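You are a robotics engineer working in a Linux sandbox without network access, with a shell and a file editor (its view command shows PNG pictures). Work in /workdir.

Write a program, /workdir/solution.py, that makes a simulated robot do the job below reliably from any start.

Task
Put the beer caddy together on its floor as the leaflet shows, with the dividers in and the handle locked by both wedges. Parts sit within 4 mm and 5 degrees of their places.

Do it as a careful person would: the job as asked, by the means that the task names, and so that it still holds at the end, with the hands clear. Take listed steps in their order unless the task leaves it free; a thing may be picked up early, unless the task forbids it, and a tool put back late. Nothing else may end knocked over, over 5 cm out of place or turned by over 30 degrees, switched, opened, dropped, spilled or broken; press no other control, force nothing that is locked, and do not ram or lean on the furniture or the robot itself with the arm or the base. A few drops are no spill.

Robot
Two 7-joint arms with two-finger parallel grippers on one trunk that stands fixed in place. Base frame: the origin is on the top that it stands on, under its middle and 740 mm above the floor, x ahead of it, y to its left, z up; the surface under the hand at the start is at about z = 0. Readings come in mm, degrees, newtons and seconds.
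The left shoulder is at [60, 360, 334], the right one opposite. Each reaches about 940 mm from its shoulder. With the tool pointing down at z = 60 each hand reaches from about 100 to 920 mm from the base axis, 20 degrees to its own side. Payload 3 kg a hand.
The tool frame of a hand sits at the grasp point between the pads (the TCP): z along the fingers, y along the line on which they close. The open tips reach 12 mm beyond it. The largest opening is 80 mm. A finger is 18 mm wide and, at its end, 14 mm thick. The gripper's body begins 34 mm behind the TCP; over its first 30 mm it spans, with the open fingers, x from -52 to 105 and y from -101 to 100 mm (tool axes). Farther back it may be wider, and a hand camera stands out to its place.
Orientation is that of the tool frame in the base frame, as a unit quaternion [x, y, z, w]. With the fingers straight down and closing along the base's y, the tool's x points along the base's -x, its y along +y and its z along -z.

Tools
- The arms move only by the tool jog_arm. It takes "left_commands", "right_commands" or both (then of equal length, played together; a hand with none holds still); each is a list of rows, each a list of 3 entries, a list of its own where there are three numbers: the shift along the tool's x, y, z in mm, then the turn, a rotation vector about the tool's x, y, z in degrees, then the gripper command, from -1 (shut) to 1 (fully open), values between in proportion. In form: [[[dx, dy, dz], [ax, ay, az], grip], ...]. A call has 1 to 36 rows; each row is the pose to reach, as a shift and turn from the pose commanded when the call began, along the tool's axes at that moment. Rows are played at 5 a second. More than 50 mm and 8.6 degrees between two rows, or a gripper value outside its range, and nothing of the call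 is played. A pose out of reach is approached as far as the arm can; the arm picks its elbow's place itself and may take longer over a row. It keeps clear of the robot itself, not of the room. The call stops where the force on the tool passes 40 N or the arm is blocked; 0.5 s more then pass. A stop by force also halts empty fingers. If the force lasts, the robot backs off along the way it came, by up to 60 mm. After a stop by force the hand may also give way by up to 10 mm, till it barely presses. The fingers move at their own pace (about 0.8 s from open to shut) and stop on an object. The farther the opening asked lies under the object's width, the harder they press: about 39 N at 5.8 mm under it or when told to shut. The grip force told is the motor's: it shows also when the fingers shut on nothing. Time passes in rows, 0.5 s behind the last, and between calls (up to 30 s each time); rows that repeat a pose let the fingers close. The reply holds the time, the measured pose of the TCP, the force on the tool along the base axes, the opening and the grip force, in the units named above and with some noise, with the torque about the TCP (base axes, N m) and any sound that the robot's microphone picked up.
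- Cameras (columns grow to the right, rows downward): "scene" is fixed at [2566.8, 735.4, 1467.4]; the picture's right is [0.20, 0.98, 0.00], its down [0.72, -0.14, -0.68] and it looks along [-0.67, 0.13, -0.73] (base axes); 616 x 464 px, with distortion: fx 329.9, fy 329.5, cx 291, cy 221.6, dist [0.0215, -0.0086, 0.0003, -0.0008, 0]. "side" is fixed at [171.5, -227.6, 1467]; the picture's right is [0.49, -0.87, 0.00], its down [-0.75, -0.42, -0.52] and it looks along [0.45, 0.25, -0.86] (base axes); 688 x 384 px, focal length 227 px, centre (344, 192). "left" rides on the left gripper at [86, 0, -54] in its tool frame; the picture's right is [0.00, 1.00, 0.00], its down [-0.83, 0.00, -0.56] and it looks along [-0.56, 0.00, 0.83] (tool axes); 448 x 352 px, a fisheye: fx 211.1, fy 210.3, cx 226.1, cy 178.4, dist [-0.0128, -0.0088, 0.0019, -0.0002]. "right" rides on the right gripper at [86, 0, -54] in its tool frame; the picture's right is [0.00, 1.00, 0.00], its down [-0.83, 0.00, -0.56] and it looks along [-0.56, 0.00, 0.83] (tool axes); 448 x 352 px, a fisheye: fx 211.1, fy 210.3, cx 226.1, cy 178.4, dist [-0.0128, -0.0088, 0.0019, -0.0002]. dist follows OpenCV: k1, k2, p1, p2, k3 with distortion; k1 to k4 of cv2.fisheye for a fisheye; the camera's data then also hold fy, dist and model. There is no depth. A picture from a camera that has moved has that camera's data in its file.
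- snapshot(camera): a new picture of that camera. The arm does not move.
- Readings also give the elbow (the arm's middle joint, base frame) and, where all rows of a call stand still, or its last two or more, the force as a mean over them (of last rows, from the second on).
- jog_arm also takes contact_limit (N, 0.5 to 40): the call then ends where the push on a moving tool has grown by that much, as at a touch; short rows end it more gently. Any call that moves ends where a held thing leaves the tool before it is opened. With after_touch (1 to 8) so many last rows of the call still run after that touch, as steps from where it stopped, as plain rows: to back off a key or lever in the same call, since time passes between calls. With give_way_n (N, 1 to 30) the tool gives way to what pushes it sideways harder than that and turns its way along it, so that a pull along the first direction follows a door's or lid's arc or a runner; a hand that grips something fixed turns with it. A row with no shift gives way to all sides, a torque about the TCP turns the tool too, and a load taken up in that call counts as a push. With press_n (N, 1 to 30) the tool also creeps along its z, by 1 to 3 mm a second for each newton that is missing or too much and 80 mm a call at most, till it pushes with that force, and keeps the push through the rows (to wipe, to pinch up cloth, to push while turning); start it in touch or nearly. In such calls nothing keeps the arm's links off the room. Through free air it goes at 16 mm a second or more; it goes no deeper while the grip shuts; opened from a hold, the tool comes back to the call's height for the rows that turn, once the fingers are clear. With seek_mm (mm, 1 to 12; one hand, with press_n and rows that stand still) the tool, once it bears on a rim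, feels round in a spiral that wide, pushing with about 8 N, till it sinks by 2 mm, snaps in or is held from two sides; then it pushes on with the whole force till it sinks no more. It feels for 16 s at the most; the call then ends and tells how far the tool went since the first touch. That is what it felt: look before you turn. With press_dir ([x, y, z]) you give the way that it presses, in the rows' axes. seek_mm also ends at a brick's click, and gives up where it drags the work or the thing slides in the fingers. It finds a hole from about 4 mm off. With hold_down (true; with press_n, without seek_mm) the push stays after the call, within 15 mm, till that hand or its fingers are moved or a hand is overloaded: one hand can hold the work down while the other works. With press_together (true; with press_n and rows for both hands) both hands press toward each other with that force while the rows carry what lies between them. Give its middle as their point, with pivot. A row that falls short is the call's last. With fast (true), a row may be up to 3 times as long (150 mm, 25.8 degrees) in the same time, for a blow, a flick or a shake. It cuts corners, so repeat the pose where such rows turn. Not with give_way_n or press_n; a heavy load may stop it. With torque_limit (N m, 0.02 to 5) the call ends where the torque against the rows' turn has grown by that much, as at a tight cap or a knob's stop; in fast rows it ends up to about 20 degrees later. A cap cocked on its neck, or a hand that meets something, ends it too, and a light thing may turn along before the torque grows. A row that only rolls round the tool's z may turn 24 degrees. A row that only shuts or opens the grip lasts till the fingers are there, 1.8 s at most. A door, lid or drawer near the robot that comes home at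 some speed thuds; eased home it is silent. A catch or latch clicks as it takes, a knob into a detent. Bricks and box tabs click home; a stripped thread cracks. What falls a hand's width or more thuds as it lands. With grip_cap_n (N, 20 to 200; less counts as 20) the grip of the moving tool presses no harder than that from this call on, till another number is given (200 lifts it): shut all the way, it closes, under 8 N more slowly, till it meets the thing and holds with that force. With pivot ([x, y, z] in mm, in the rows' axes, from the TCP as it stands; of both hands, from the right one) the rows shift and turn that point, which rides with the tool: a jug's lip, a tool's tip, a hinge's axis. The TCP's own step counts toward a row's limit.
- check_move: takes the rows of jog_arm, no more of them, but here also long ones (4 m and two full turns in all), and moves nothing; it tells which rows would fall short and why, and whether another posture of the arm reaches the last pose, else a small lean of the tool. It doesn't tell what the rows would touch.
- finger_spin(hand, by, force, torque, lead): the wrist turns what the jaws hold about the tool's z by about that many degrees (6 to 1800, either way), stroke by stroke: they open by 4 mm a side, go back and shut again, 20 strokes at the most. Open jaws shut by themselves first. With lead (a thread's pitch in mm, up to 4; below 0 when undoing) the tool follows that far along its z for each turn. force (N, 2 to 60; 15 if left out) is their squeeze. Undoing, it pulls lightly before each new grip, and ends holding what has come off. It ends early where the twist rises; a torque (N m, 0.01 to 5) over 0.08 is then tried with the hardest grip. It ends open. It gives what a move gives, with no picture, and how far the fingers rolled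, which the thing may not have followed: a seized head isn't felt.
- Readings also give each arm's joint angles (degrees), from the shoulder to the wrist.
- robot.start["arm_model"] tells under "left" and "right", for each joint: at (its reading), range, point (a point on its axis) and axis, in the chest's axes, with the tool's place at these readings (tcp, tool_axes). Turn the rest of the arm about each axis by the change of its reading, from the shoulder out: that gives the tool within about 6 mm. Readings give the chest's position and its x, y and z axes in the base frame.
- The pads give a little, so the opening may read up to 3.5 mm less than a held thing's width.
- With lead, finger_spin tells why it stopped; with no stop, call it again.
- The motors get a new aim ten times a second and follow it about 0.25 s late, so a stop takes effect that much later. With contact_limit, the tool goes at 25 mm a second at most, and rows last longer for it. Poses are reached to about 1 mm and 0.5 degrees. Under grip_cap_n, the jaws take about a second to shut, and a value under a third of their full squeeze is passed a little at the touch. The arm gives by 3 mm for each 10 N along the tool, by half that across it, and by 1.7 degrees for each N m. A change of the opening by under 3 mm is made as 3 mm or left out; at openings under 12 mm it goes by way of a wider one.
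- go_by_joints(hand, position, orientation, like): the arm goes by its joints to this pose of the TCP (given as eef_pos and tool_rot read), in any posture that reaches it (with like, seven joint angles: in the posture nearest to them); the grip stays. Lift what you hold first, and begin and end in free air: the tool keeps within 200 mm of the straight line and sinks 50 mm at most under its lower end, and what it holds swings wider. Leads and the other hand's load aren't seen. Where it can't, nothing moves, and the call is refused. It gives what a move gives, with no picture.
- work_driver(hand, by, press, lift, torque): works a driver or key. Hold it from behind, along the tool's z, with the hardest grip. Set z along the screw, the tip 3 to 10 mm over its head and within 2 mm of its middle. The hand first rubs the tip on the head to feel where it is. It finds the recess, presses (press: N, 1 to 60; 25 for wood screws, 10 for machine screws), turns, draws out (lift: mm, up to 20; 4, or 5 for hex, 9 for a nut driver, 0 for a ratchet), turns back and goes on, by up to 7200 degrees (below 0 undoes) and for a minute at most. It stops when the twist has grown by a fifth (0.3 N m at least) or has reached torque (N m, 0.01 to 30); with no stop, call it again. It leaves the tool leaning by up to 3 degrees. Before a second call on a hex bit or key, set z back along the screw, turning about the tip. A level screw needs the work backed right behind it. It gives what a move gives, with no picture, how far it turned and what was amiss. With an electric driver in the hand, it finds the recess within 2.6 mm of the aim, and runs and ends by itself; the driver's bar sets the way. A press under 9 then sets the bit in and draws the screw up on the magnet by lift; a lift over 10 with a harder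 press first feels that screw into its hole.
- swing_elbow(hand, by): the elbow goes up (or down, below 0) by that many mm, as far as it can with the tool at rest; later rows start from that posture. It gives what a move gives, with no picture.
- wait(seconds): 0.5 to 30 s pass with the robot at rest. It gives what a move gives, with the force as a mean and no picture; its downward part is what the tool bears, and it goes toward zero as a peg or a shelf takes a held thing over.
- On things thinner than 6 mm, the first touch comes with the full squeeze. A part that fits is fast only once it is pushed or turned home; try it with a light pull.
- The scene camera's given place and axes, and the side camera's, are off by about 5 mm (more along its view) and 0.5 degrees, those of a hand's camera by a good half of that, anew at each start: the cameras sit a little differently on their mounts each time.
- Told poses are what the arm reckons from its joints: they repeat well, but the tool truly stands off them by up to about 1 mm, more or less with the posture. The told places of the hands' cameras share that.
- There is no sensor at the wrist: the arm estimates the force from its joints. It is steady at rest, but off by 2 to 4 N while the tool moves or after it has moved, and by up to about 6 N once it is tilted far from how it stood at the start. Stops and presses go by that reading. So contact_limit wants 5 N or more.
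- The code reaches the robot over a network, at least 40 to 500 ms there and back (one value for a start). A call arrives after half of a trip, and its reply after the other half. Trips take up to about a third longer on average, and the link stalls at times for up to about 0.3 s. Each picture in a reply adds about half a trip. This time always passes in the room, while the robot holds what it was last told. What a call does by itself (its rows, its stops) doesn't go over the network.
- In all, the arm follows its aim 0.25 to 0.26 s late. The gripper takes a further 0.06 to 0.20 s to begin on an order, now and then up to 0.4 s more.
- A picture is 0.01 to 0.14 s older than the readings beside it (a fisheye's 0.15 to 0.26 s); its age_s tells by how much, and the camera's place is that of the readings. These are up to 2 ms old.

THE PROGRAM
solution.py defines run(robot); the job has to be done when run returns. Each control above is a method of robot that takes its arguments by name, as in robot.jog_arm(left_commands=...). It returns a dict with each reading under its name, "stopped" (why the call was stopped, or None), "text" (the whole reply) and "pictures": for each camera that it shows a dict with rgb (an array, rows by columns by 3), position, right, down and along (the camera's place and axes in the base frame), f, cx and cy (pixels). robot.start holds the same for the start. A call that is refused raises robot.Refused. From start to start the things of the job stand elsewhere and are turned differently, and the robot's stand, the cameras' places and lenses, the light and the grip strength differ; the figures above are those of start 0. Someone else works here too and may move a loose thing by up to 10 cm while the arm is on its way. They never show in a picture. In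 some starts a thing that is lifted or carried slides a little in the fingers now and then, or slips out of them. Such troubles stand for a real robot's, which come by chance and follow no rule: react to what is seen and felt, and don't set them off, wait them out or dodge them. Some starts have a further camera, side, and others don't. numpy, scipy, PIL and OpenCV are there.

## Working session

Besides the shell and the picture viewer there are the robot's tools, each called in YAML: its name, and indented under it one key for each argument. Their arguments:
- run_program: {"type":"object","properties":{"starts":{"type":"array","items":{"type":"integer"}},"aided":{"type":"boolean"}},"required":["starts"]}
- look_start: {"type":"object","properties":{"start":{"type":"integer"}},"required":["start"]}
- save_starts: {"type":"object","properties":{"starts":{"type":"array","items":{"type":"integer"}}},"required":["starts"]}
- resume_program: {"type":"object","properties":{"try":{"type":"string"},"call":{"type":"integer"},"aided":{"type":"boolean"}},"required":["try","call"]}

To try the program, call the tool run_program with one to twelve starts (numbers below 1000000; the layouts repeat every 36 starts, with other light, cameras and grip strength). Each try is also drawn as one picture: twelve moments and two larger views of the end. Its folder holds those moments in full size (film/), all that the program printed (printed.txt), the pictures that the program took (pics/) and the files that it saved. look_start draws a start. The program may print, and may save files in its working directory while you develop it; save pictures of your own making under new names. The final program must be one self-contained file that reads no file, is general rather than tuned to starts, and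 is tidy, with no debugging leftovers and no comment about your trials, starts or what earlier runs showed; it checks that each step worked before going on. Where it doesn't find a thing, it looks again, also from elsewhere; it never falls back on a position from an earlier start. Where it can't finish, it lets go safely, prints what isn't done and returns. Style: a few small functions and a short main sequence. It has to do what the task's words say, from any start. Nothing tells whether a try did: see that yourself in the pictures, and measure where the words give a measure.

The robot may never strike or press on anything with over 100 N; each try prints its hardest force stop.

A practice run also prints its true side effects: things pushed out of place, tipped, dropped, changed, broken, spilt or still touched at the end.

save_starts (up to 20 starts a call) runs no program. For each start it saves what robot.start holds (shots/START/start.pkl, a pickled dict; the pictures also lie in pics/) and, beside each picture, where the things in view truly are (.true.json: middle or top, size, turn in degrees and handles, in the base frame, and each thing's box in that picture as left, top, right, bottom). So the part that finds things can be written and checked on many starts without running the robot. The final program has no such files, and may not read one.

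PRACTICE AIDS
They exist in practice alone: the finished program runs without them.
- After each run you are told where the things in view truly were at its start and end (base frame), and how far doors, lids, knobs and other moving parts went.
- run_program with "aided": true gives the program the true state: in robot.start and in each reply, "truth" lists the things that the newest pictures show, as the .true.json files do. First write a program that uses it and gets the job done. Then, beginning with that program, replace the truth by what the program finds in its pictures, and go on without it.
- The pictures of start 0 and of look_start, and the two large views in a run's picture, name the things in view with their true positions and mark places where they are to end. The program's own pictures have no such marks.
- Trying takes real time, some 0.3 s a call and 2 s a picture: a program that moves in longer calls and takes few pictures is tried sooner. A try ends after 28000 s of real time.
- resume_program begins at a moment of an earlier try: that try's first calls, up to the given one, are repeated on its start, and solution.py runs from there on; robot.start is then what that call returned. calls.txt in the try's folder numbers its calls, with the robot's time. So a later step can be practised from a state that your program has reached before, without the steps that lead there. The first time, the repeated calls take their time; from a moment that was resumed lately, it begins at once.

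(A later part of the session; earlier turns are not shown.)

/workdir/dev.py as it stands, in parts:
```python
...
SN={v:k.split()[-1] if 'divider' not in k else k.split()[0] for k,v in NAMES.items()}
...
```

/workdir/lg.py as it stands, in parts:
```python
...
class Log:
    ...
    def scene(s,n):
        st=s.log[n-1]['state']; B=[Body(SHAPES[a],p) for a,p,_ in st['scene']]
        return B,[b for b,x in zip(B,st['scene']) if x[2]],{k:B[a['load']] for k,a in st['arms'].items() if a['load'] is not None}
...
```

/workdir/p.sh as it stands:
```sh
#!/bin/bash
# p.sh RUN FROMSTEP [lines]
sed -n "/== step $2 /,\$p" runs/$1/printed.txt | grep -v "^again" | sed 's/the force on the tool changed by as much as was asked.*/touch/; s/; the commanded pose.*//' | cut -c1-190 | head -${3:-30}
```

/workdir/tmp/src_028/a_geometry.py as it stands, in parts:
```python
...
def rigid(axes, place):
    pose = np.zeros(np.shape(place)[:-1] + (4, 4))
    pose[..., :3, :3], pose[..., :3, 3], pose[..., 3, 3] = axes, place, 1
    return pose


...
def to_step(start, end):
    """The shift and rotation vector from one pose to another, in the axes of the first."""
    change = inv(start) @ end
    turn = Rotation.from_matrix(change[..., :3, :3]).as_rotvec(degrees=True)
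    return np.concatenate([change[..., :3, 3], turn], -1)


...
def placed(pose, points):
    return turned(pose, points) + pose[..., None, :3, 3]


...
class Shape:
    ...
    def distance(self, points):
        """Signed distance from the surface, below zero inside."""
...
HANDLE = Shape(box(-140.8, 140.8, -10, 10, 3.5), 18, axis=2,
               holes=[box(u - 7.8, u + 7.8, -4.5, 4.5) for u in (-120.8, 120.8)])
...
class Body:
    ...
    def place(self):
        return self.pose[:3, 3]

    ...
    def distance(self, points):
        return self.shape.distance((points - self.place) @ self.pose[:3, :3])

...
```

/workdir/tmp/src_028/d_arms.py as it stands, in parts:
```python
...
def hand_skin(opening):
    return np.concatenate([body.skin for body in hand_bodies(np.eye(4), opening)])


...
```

View /workdir/runs/028_start69/film.png

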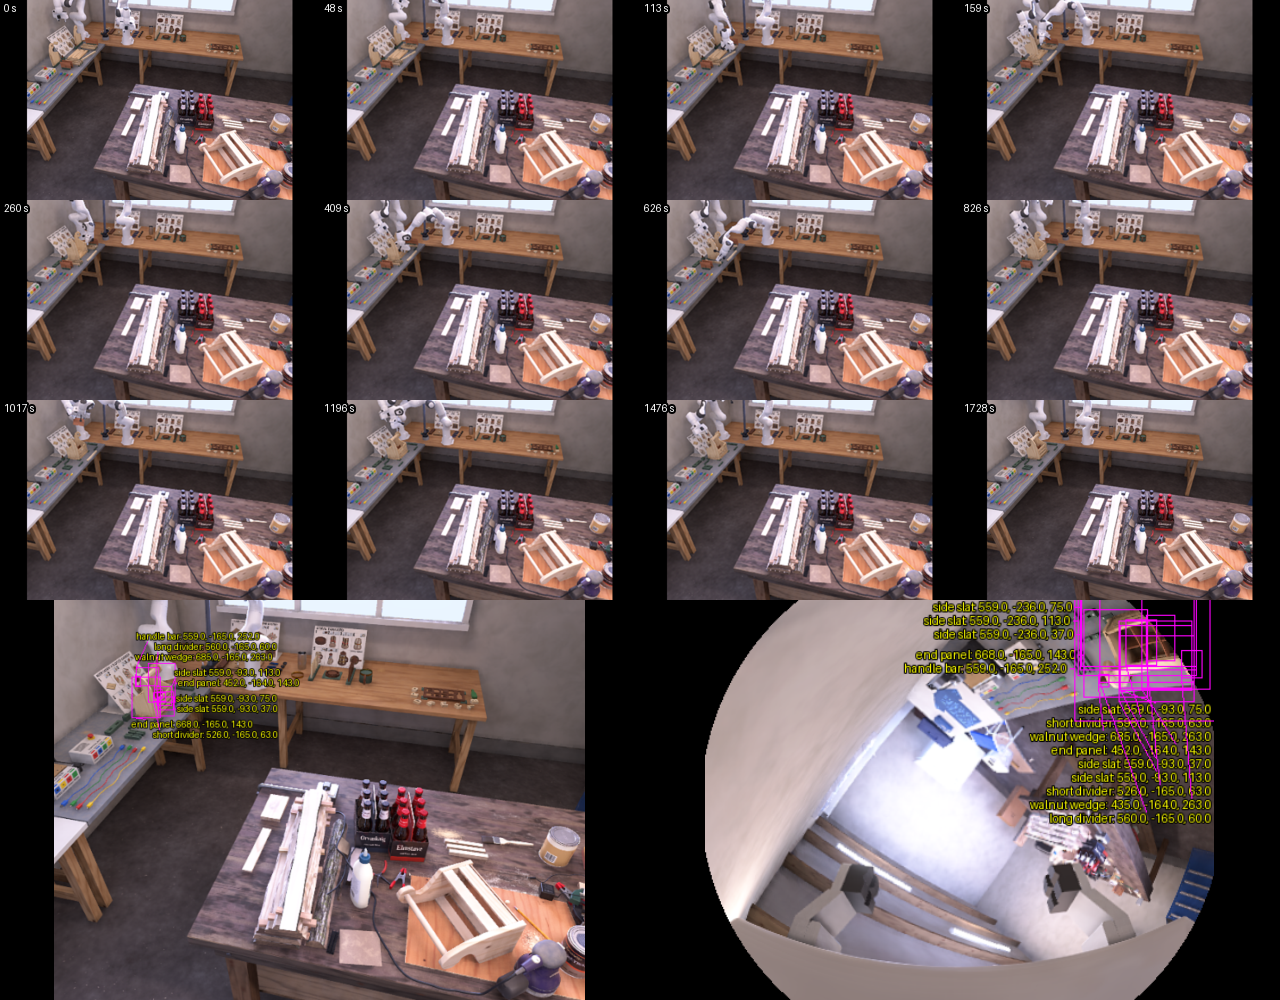

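```bash
cd /workdir && ./p.sh 028_start67 11 60 | cut -c1-220; cat lg.py
```

```text
== step 11 handle call 621 clock 974.6 cpu 182
[0.06, 0.04] [0.34, 0.34, 0.34] Setback: the part is no longer where it was seen.
[0.93, 0.93, 0.93] [0.86, 0.86] [] pick left [632.2  22.8   8.8] moved [-0.2 -1.4  0.1  0.0 -0.0 -0.1]
  #659 stopped in row 3 (left hand): touch
Setback: the fingers missed the part.
[0.92, 0.86] [] pick left [632.0  21.5   8.9] moved [   0.4    1.7    0.3    0.1   -0.1 -180.0]
  #696 stopped in row 3 (left hand): touch
Setback: the fingers missed the part.
[0.86, 0.85] [] pick left [632.4  23.2   9.2] moved [  0.3   1.6   0.0   0.1   0.1 180.0]
  #734 stopped in row 4 (left hand): touch
Setback: the fingers missed the part.
[0.9, 0.9] [] pick left [632.1  21.6   9.2] moved [ 0.1  1.7  0.0 -0.1  0.0  0.0]
width 19.4 force [0.5 1.6 0.3]
in hand 0.76 [ 0.9  0.2  0.1 -0.0  0.4 -0.0] 0.01
in hand 0.77 [ 0.2  0.3 -0.2  0.0  0.0  0.0] -0.01
stop [-260.0    0.0    0.0] nudge [0.0 0.0 0.0] [ 0.9  1.1 -1.2] lag -0.4 sway [0.0 0.6] off [ 0.4  0.6 -0.7  0.1  0.2  0.0]
in hand 0.73 [ 0.1 -0.2 -0.2 -0.0  0.1 -0.0] -0.02
stop [-236.0    0.0    0.0] nudge [0.0 0.0 0.0] [ 0.1  0.3 -1.6] lag 0.4 sway [0.0 0.0] off [-0.3 -0.4 -0.8  0.1  0.3  0.1]
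[0.66, 0.63, 0.58] in hand 0.69 [ 0.1  0.8  0.3 -0.0 -0.1  0.1] -0.0
stop [-48.0   0.0   0.0] nudge [0.0 0.0 0.0] [ 0.0  1.1 -2.0] lag -0.2 sway [0.6 0.0] off [ 0.3  0.7  0.1  0.2 -0.1  0.1]
[0.63, 0.62, 0.6] in hand 0.68 [ 0.1  0.1 -0.1 -0.0  0.1 -0.0] 0.0
stop [-22.0   0.0   0.0] nudge [0.0 0.0 0.0] [-0.1  2.2 -1.9] lag 0.2 sway [3.3 5.0] off [-0.2  0.4  0.0  0.2 -0.1  0.1]
[0.66, 0.6, 0.59] in hand 0.69 [ 0.3 -0.3 -0.2  0.0 -0.0 -0.0] 0.03
stop [0.0 0.0 0.0] nudge [0.0 0.0 0.0] [-0.2  1.0 -1.6] lag 0.1 sway [10.5  7.7] off [-0.1  0.0 -0.2  0.2  0.0  0.0]
== step 12 wedge call 813 clock 1274.4 cpu 206
centre 0.9 [ 9.4 -1.7]
width 19.4 force [0.5 2.0 0.3]
slid [ 1.5  1.6 -0.5] 0.0
centre 1.1 [0.0 0.6]
[0.63, 0.47] [0.63, 0.38, 0.26] pick left [ 390.2 -284.3   35.9] moved [ 0.2  0.6  0.0 -0.0 -0.0 -2.5]
width 20.5 force [ 0.5  2.0 -1.3]
in hand 0.81 [-0.5 -0.0  0.3 -1.6 -0.0  0.0] 0.37
in hand 0.75 [-0.1 -0.1  0.1  0.1 -0.0  0.0] -0.01
stop [ 3.0  0.0 35.0] nudge [0.0 0.0 0.0] [ 0.5  0.9 -1.8] lag 0.0 sway [1.7 0.0] off [-0.1 -0.1 -0.0 -0.0 -0.2  0.1]
in hand 0.68 [-0.0  0.1  0.1 -0.0 -0.0  0.0] -0.01
stop [ 2.0  0.0 22.0] nudge [0.0 0.0 0.0] [ 2.0  0.6 -1.2] lag 0.2 sway [1.7 0.0] off [ 0.1 -0.2  0.2 -0.1 -0.2  0.1]
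placed [-0.2 -0.5 -0.1 -0.3 -1.0 -0.3] 0.62 [1.7 0.6]
  #869 stopped in row 14 (left hand): touch
pressed [ 0.9  1.5 -0.4] -0.4
== step 13 wedge call 871 clock 1370.3 cpu 216
centre 0.9 [0.0 0.0]
[0.65, 0.51] [0.65, 0.42, 0.36] pick right [ 730.7 -284.5   36.0] moved [ 0.8  0.2  0.0 -0.0 -0.0 -2.6]
width 20.6 force [0.4 3.4 1.4]
in hand 0.85 [ 0.5 -0.5 -0.2 -0.3  0.0 -0.0] 0.05
in hand 0.82 [-0.2  0.1  0.3 -0.0  0.0  0.0] 0.0
stop [ 3.0  0.0 35.0] nudge [0.0 0.0 0.0] [3.2 1.1 0.4] lag 0.8 sway [0.0 0.6] off [ 0.1 -0.3  0.8 -0.3  0.0  0.1]
in hand 0.78 [ 0.2  0.1  0.1 -0.1 -0.0  0.0] 0.01
stop [ 2.0  0.0 22.0] nudge [0.0 0.0 0.0] [2.1 1.4 0.1] lag 0.4 sway [0.6 0.6] off [-0.3 -0.1  0.3 -0.4  0.0  0.1]
placed [ 0.5 -0.5 -0.9 -0.2 -2.3  0.1] 0.51 [0.6 0.6]
  #910 stopped in row 14 (right hand): touch
pressed [2.5 1.5 2.9] -0.4
shoved left [-1.3  1.8 -0.9] [ 0.6 -0.4  0.4 -0.0  0.1 -0.2]
shoved right [ 4.0  0.3 -0.6] [-0.6 -0.1 -0.4  0.1 -0.3 -0.0]
shoved left [ 0.3  1.3 -1.0] [ 0.5  0.0 -0.2  0.0 -0.1  0.1]
[0.78, 0.74, 0.73] 
wedge (array([-0.3,  0.0, -0.2, -0.0, -0.8, -0.0]), np.float64(0.78)) [-0.6  0.0]
[0.8, 0.78, 0.78] 
wedge (array([-0.2, -0.4, -0.1,  0.0, -1.1, -0.1]), np.float64(0.8)) [-0.6  0.0]
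MB 357 cpu 225 
----------------------------------------------------------------------------------------------------------------------------------------------------------------------------------------------
from dev import *
SHAPES = dict(FLOOR=FLOOR, LEAFLET=LEAFLET, PANEL=PANEL, SLAT=SLAT, LONG=LONG, SHORT=SHORT, HANDLE=HANDLE, WEDGE=WEDGE)
class Log:
    def __init__(s,run):
        s.dir=glob.glob(f'/workdir/runs/{run}')[0]; d=pickle.load(open(s.dir+'/log.pkl','rb')); s.log=d['log']; s.marks=d['marks']
    def scene(s,n):
        st=s.log[n-1]['state']; B=[Body(SHAPES[a],p) for a,p,_ in st['scene']]
        return B,[b for b,x in zip(B,st['scene']) if x[2]],{k:B[a['load']] for k,a in st['arms'].items() if a['load'] is not None}
    def view(s,n,M=None):
        e=s.log[n-1]; k=e['kw']['camera']; A=e['state']['arms']
        m=M[k] if M else Mount()
        if not M: m.pose=A[k]['mount']
        v=View(e['reply']['pictures'][k],m,[b for a in A.values() for b in hand_bodies(a['tool'],a['width'])]+[Body(WRIST,a['tool']) for j,a in A.items() if j!=k]); v.side=k; v.n=n; v.tool=A[k]['tool']; return v
    def snaps(s,a=1,b=10**6): return [n for n,e in enumerate(s.log,1) if e['name']=='snapshot' and a<=n<=b]
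    def show(s,a,b):
        for n in range(a,min(b,len(s.log))+1):
            e=s.log[n-1]; r=e.get('reply',{}); kw=e['kw']
            if e['name']=='snapshot': print(n,'snap',kw['camera']); continue
            k=kw.get('hand') or ('left' if 'left_commands' in kw else 'right')
            if not r: print(n,e['name'],'REFUSED',np.round(kw.get('like',0))); continue
            print(n,'/'.join(e['where'][-3:]),k[0],r['clock'],np.round(r[k+'_eef_pos'],1),'q',np.round(r[k+'_joint angles']).astype(int),'F',np.array(r[k+'_contact_force']),'w',r[k+'_grip_width'],r[k+'_finger_force'],(r['stopped'] or '')[:40])
if __name__=='__main__':
    Log(sys.argv[1]).show(int(sys.argv[2]),int(sys.argv[3]))
def high(run):
    from tr import truth
    L=Log(run); M={'left':Mount(),'right':Mount()}; V=[L.view(n,M) for n in L.snaps()[:8]]
    return V,M,true_bodies(truth(int(run.split('start')[1])%36))
```

```bash
cd /workdir && ./p.sh 028_start66 12 60 | cut -c1-200 | grep -v '^ *#'
```

```text
== step 12 wedge call 710 clock 1133.1 cpu 198
centre 2.0 [-1.7  1.7]
[0.56, 0.53] [0.63, 0.37, 0.34] pick left [ 390.1 -284.0   35.7] moved [-0.5  0.2  0.0 -0.0  0.0 -0.0]
width 20.4 force [ 2.4  0.9 -0.2]
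in hand 0.74 [-0.7 -1.1  2.0  0.5 -0.0 -0.0] 0.23
[0.43, 0.41, 0.36] in hand 0.58 [ 0.3  0.4 -0.1  0.0  0.0 -0.0] 0.13
stop [ 3.0  0.0 35.0] nudge [0.0 0.0 0.0] [2.9 0.1 0.9] lag -0.4 sway [0.6 0.6] off [ 0.3  0.7 -0.4  0.1 -0.0 -0.1]
[0.44, 0.41, 0.38] in hand 0.54 [-0.1  0.1 -0.1  0.0  0.0 -0.0] 0.02
stop [ 2.0  0.0 22.0] nudge [0.0 0.0 0.0] [-0.4  1.3  1.1] lag 9.0 sway [0.0 0.0] off [ 0.2  0.3  9.0  0.1  0.0 -0.1]
[0.51, 0.44, 0.32] in hand 0.52 [ 0.3 -0.1 -0.1 -0.0 -0.0  0.0] -0.0
stop [ 2.0  0.0 22.0] nudge [0.0 0.0 0.0] [ 2.2  1.8 -0.8] lag 8.5 sway [0.6 0.6] off [ 1.2 -0.1  8.5  0.1  0.0 -0.1]
[0.44, 0.38, 0.38] in hand 0.53 [ 0.0  0.1 -0.2 -0.0  0.0 -0.0] 0.1
stop [ 2.0  0.0 22.0] nudge [0.0 0.5 0.0] [2.6 1.2 1.3] lag 9.2 sway [0.0 0.0] off [ 0.3  1.3  9.2  0.0  0.0 -0.1]
[0.4, 0.36, 0.36] in hand 0.53 [ 0.1  0.0 -0.1 -0.0 -0.0  0.0] -0.02
stop [ 2.0  0.0 22.0] nudge [ 0.0 -0.5  0.0] [ 2.8 -0.7  2.3] lag 8.4 sway [0.6 0.6] off [ 1.1  0.3  8.4  0.0  0.0 -0.1]
[0.47, 0.38, 0.36] in hand 0.6 [-0.3  0.2  0.3 -0.1  0.0 -0.0] 0.11
stop [ 2.0  0.0 22.0] nudge [0.5 0.0 0.0] [ 1.8 -0.1  3.2] lag 9.2 sway [0.0 0.6] off [ 1.4  1.1  9.2 -0.0  0.0 -0.1]
[0.52, 0.49, 0.37] in hand 0.63 [ 0.1 -0.2 -0.2 -0.0 -0.0  0.0] -0.05
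stop [ 2.0  0.0 22.0] nudge [-0.5  0.0 -0.0] [ 2.7 -0.2  1.4] lag 9.1 sway [0.0 0.6] off [ 1.2  1.7  9.1 -0.0  0.0 -0.1]
[0.48, 0.46, 0.4] in hand 0.59 [-0.1  0.1  0.2 -0.0  0.0 -0.0] 0.01
stop [ 2.0  0.0 22.0] nudge [0.0 1.0 0.0] [1.8 0.9 0.2] lag 9.2 sway [0.6 0.6] off [ 1.9  2.7  9.2 -0.1  0.0 -0.1]
[0.42, 0.39, 0.39] in hand 0.5 [-0.3 -0.2 -0.2 -0.0 -0.0  0.0] 0.02
stop [ 2.0  0.0 22.0] nudge [ 0.0 -1.0  0.0] [1.4 2.1 1.0] lag 8.1 sway [0.0 0.0] off [ 1.4  0.2  8.1 -0.1 -0.0 -0.1]
[0.45, 0.42, 0.37] in hand 0.57 [-0.3  0.1  0.2 -0.1 -0.0 -0.0] -0.01
stop [ 2.0  0.0 22.0] nudge [1.0 0.0 0.0] [1.7 2.0 0.1] lag 9.4 sway [0.6 1.7] off [ 2.9  2.2  9.3 -0.0  0.3 -0.1]
[0.37, 0.35, 0.32] in hand 0.6 [ 0.4 -0.1 -0.2 -0.0  0.0 -0.0] -0.01
stop [ 2.0  0.0 22.0] nudge [-1.0  0.0 -0.0] [3.2 0.8 0.5] lag 9.3 sway [0.6 1.1] off [ 1.8  1.7  9.2  0.0 -0.2 -0.0]
Setback: the part does not go in.
centre 2.8 [-2.2  1.7]
width 19.4 force [ 0.8 -0.1  0.9]
slid [ 2.3 -0.7  0.0] 0.0
centre -0.4 [-0.6  0.6]
[0.54, 0.46, 0.4] in hand 0.66 [ 0.2  0.3 -0.8 -1.0 -0.0  0.0] 0.04
[0.44, 0.41, 0.37] in hand 0.68 [-0.5  0.1  0.4 -0.1 -0.0  0.0] -0.0
stop [ 3.0  0.0 35.0] nudge [0.0 0.0 0.0] [2.1 2.1 0.6] lag -0.5 sway [1.7 0.0] off [-0.3  0.6 -0.5  0.0 -0.1 -0.1]
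[0.29, 0.26, 0.2] in hand 0.57 [ 0.5 -0.1 -0.3  0.0  0.0  0.0] 0.02
stop [ 2.0  0.0 22.0] nudge [0.0 0.0 0.0] [ 1.6  1.9 -1.1] lag -0.1 sway [1.7 0.0] off [ 0.4 -0.4 -0.1 -0.1 -0.1 -0.1]
placed [ 0.2 -0.2 -0.7 -0.3 -0.6 -0.1] 0.55 [1.7 0.0]
pressed [2.0 0.4 2.5] -0.2
== step 13 wedge call 849 clock 1319.6 cpu 226
centre 0.5 [-1.1  1.7]
[0.74, 0.49] [] pick right [ 730.7 -283.7   35.9] moved [-1.4  0.1  0.0 -0.1 -0.0 -0.4]
width 20.4 force [ 2.8 -1.5 -0.1]
[0.58, 0.5, 0.48] in hand 0.57 [ 0.2 -0.6 -0.0 -0.9  0.0  0.0] 0.11
[0.58, 0.56, 0.52] in hand 0.6 [ 0.4 -0.0  0.1 -0.0  0.0 -0.0] 0.03
stop [ 3.0  0.0 35.0] nudge [0.0 0.0 0.0] [ 0.3 -0.3  0.9] lag 0.4 sway [0.6 0.0] off [ 1.3 -0.6  0.4 -0.1  0.1 -0.3]
[0.48, 0.42, 0.21] in hand 0.58 [-0.2  0.1  0.2 -0.0 -0.0 -0.0] 0.06
stop [ 2.0  0.0 22.0] nudge [0.0 0.0 0.0] [-0.5 -0.6  1.4] lag 0.1 sway [0.6 0.0] off [ 0.1  0.1  0.1 -0.1  0.1 -0.3]
placed [ 0.8 -0.1  0.3 -0.3 -1.5  0.0] 0.66 [ 0.6 -0.6]
```

```bash
cd /workdir && python lg.py 028_start67 654 662; python lg.py 028_start67 693 698;  python lg.py 028_start67 731 736; python lg.py 028_start67 768 776; cat > t_67.py <<'EOF'
from lg import *
L=Log('028_start67')
for n in (659,696,734,772,773):
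    e=L.log[n-1]; B,built,_=L.scene(n); r=e['reply']
    tool=rigid(Rotation.from_quat(r['left_tool_rot']).as_matrix(),r['left_eef_pos'])
    h=[b for b in B if b.shape is HANDLE][0]
    print(n,'handle',h.place.round(1),to_step(np.eye(4),h.pose)[5].round(1),'tool',tool[:3].round(2).tolist())
    P=placed(tool,hand_skin(round(r['left_grip_width'])))
    for b in B:
        d=b.distance(P)
        if d.min()<15: print('   ',SN[b.shape],b.place.round(),d.min().round(1),hand_skin(round(r['left_grip_width']))[d.argmin()].round())
    a=e['state']['arms']['left']; print('   aim',a['aim'][:3,3].round(1),[np.round(c[0]).tolist() for c in e['kw'].get('left_commands',[])], r['left_moment'])
EOF
python t_67.py
```

```text
654 swing/swing/go_by_joints l 1029.1 [707.5  84.5 548.2] q [ 22  11   1  82  -1  60 -99] F [ 1.5  2.1 -1.7] w 80.0 0.0 
655 swing/swing/go_by_joints l 1031.3 [761.   22.   75.2] q [  24   62    3   59   -3   59 -153] F [ 0.5  1.2 -1.9] w 80.0 0.1 
656 look_close/look/settle r 1032.4 [ 453.2 -360.   820.2] q [  0 -40   0 105   0  60  27] F [2.6 2.  2.8] w 79.9 0.2 
657 snap left
658 grab/move/jog l 1033.8 [761.6  20.5  75.2] q [  24   63    3   58   -3   59 -153] F [ 0.8  1.4 -1.7] w 28.5 0.0 
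659 grab/move/jog l 1036.6 [760.7  20.6  28.4] q [  24   68    3   55   -3   57 -153] F [ 1.2  2.2 -0.5] w 28.5 0.0 stopped in row 3 (left hand): the force 
660 grab/move/jog l 1037.3 [760.6  20.5  29.3] q [  24   68    3   55   -3   57 -153] F [ 1.3  1.7 -1.3] w 28.5 0.1 
661 fingers/move/jog l 1038.1 [760.6  20.4  29.2] q [  24   68    3   55   -3   57 -153] F [ 1.3  1.7 -1.4] w 28.5 0.1 
662 let_go/move/jog l 1039.8 [760.7  20.9  90.3] q [  24   61    4   59   -4   60 -153] F [ 1.3  0.2 -2.2] w 28.5 0.1 
693 look_close/look/settle r 1091.6 [ 453.3 -359.7  819.6] q [  1 -40   0 105   0  60 -45] F [1.8 2.2 3.1] w 79.9 0.0 
694 snap left
695 grab/move/jog l 1093.0 [761.1  22.3  76. ] q [23 62  4 58 -4 59 27] F [ 1.2  2.1 -2.2] w 27.7 0.1 
696 grab/move/jog l 1095.8 [761.1  22.2  28.3] q [24 68  4 55 -4 57 27] F [ 1.2  0.9 -0.4] w 27.7 0.1 stopped in row 3 (left hand): the force 
697 grab/move/jog l 1096.5 [761.1  22.2  29.6] q [24 68  4 55 -4 57 27] F [ 1.8  0.2 -1.6] w 27.7 0.1 
698 fingers/move/jog l 1097.2 [761.1  22.2  29.5] q [24 68  4 55 -4 57 27] F [ 1.7  0.2 -1.6] w 27.7 0.1 
731 look_close/look/settle r 1148.1 [ 453.4 -359.9  819.8] q [  0 -40   0 105   0  60  27] F [1.9 1.1 1.9] w 79.9 0.0 
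732 snap left
733 grab/move/jog l 1150.2 [760.7  20.7  76.1] q [  25   62    2   59   -2   59 -154] F [ 0.1  2.5 -1.6] w 28.4 0.2 
734 grab/move/jog l 1153.0 [760.6  20.9  28.7] q [  24   68    3   56   -3   56 -153] F [ 0.3  1.6 -0.8] w 28.4 0.1 stopped in row 4 (left hand): the force 
735 grab/move/jog l 1153.8 [760.7  20.9  29.6] q [  24   68    3   56   -3   56 -153] F [ 1.3  0.8 -2.1] w 28.4 0.1 
736 fingers/move/jog l 1154.5 [760.6  20.9  29.5] q [  24   68    3   56   -3   56 -153] F [ 1.3  0.7 -2.2] w 28.4 0.0 
768 swing/swing/go_by_joints l 1204.7 [614.2  56.8 573. ] q [ 26  -7   2 105   0  44  -4] F [ 1.9  0.9 -1.9] w 79.8 0.0 
769 swing/swing/go_by_joints l 1206.6 [502.2  22.6  75.7] q [ 37  26   0 126   0  28  37] F [ 0.4  1.  -2.3] w 79.8 0.0 
770 look_close/look/settle r 1207.6 [ 356.7 -359.8  990.2] q [  0 -40   0  85   0  60  27] F [ 2.5 -1.3  5.1] w 79.9 0.0 
771 snap left
772 grab/move/jog l 1209.7 [503.3  24.4  74.8] q [ 37  26   0 126   0  28  37] F [ 0.2  1.7 -0.8] w 28.2 0.1 
773 grab/move/jog l 1212.7 [502.9  24.1  14.6] q [ 37  35   0 123   0  22  37] F [ 0.8  1.2 -0.4] w 28.2 0.1 
774 fingers/move/jog l 1213.8 [503.   24.1  14.6] q [ 37  35   0 123   0  22  37] F [0.5 1.6 0.3] w 19.4 40.0 
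775 pick/move/jog l 1216.2 [503.1  23.9  65.3] q [ 37  28   0 125   0  27  37] F [ 1.1  1.1 -3. ] w 19.4 40.2 
776 go/swing/go_by_joints l 1219.6 [347.2 105.6 292.1] q [ 60 -14 -20 137   0  76  67] F [ 0.6  2.  -1.8] w 19.4 40.3 
659 handle [632.   21.5   8.9] -0.3 tool [[1.0, -0.0, 0.0, 760.7], [-0.0, -1.0, -0.0, 20.6], [0.0, -0.0, -1.0, 28.4]]
    bar [632.  21.   9.] 3.8 [-10. -14.  12.]
   aim [761.   20.8  75. ] [[-0.0, 0.0, 20.0], [-0.0, 0.0, 40.0], [-0.0, 0.0, 60.0]] [-0.24, 0.03, 0.1]
696 handle [632.4  23.2   9.2] 179.7 tool [[-1.0, 0.01, 0.0, 761.1], [0.01, 1.0, 0.0, 22.2], [0.0, 0.0, -1.0, 28.3]]
    bar [632.  23.   9.] 3.5 [10. 14. 12.]
   aim [761.3  22.6  75.5] [[0.0, -0.0, 20.0], [0.0, 0.0, 40.0], [0.0, -0.0, 60.0]] [-0.03, 0.08, 0.1]
734 handle [632.1  21.6   9.2] -0.3 tool [[1.0, -0.01, 0.0, 760.6], [-0.01, -1.0, 0.0, 20.9], [0.0, -0.0, -1.0, 28.7]]
    bar [632.  22.   9.] 4.0 [-10.  14.  12.]
   aim [760.9  20.9  75.6] [[-0.0, 0.0, 15.0], [-0.0, 0.0, 30.0], [-0.0, 0.0, 45.0], [-0.0, 0.0, 60.0]] [-0.18, -0.04, -0.08]
772 handle [632.2  23.3   9.3] -0.3 tool [[-1.0, 0.01, 0.0, 503.3], [0.01, 1.0, -0.0, 24.4], [-0.0, 0.0, -1.0, 74.8]]
    slat [560. -93. 113.] 11.0 [ -22. -102.  -48.]
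   aim [502.9  22.3  74.8] [[-0.0, 2.0, -0.0]] [-0.25, -0.1, 0.13]
773 handle [632.2  23.3   9.3] -0.3 tool [[-1.0, 0.01, 0.0, 502.9], [0.01, 1.0, -0.0, 24.1], [-0.0, 0.0, -1.0, 14.6]]
    panel [ 453. -165.  143.] 13.0 [  31. -102. -108.]
    slat [560. -93.  75.] 10.6 [ -26. -102.  -70.]
    slat [560. -93.  37.] 10.7 [ -17. -102.  -34.]
    slat [560. -93. 113.] 10.6 [ -31. -102. -108.]
    bar [632.  23.   9.] 3.8 [-10. -14.  12.]
   aim [503.   23.9  74.9] [[0.0, 0.0, 20.0], [0.0, 0.0, 40.0], [0.0, 0.0, 60.0]] [-0.1, -0.02, 0.11]
```

```bash
cd /workdir && cat > t_pic.py <<'EOF'
from lg import *
L=Log(sys.argv[1]); ims=[]
for n in map(int,sys.argv[2:]):
    e=L.log[n-1]; ims.append(cv2.resize(e['reply']['pictures'][e['kw']['camera']]['rgb'],None,fx=1.5,fy=1.5,interpolation=cv2.INTER_CUBIC))
while len(ims)%2 and len(ims)>1: ims.append(0*ims[0])
im=np.vstack([np.hstack(ims[k:k+2]) for k in range(0,len(ims),2)])
cv2.imwrite('tmp/m.png',im[...,::-1])
EOF
python t_pic.py 028_start67 657 694
```

```text
(no output)
```

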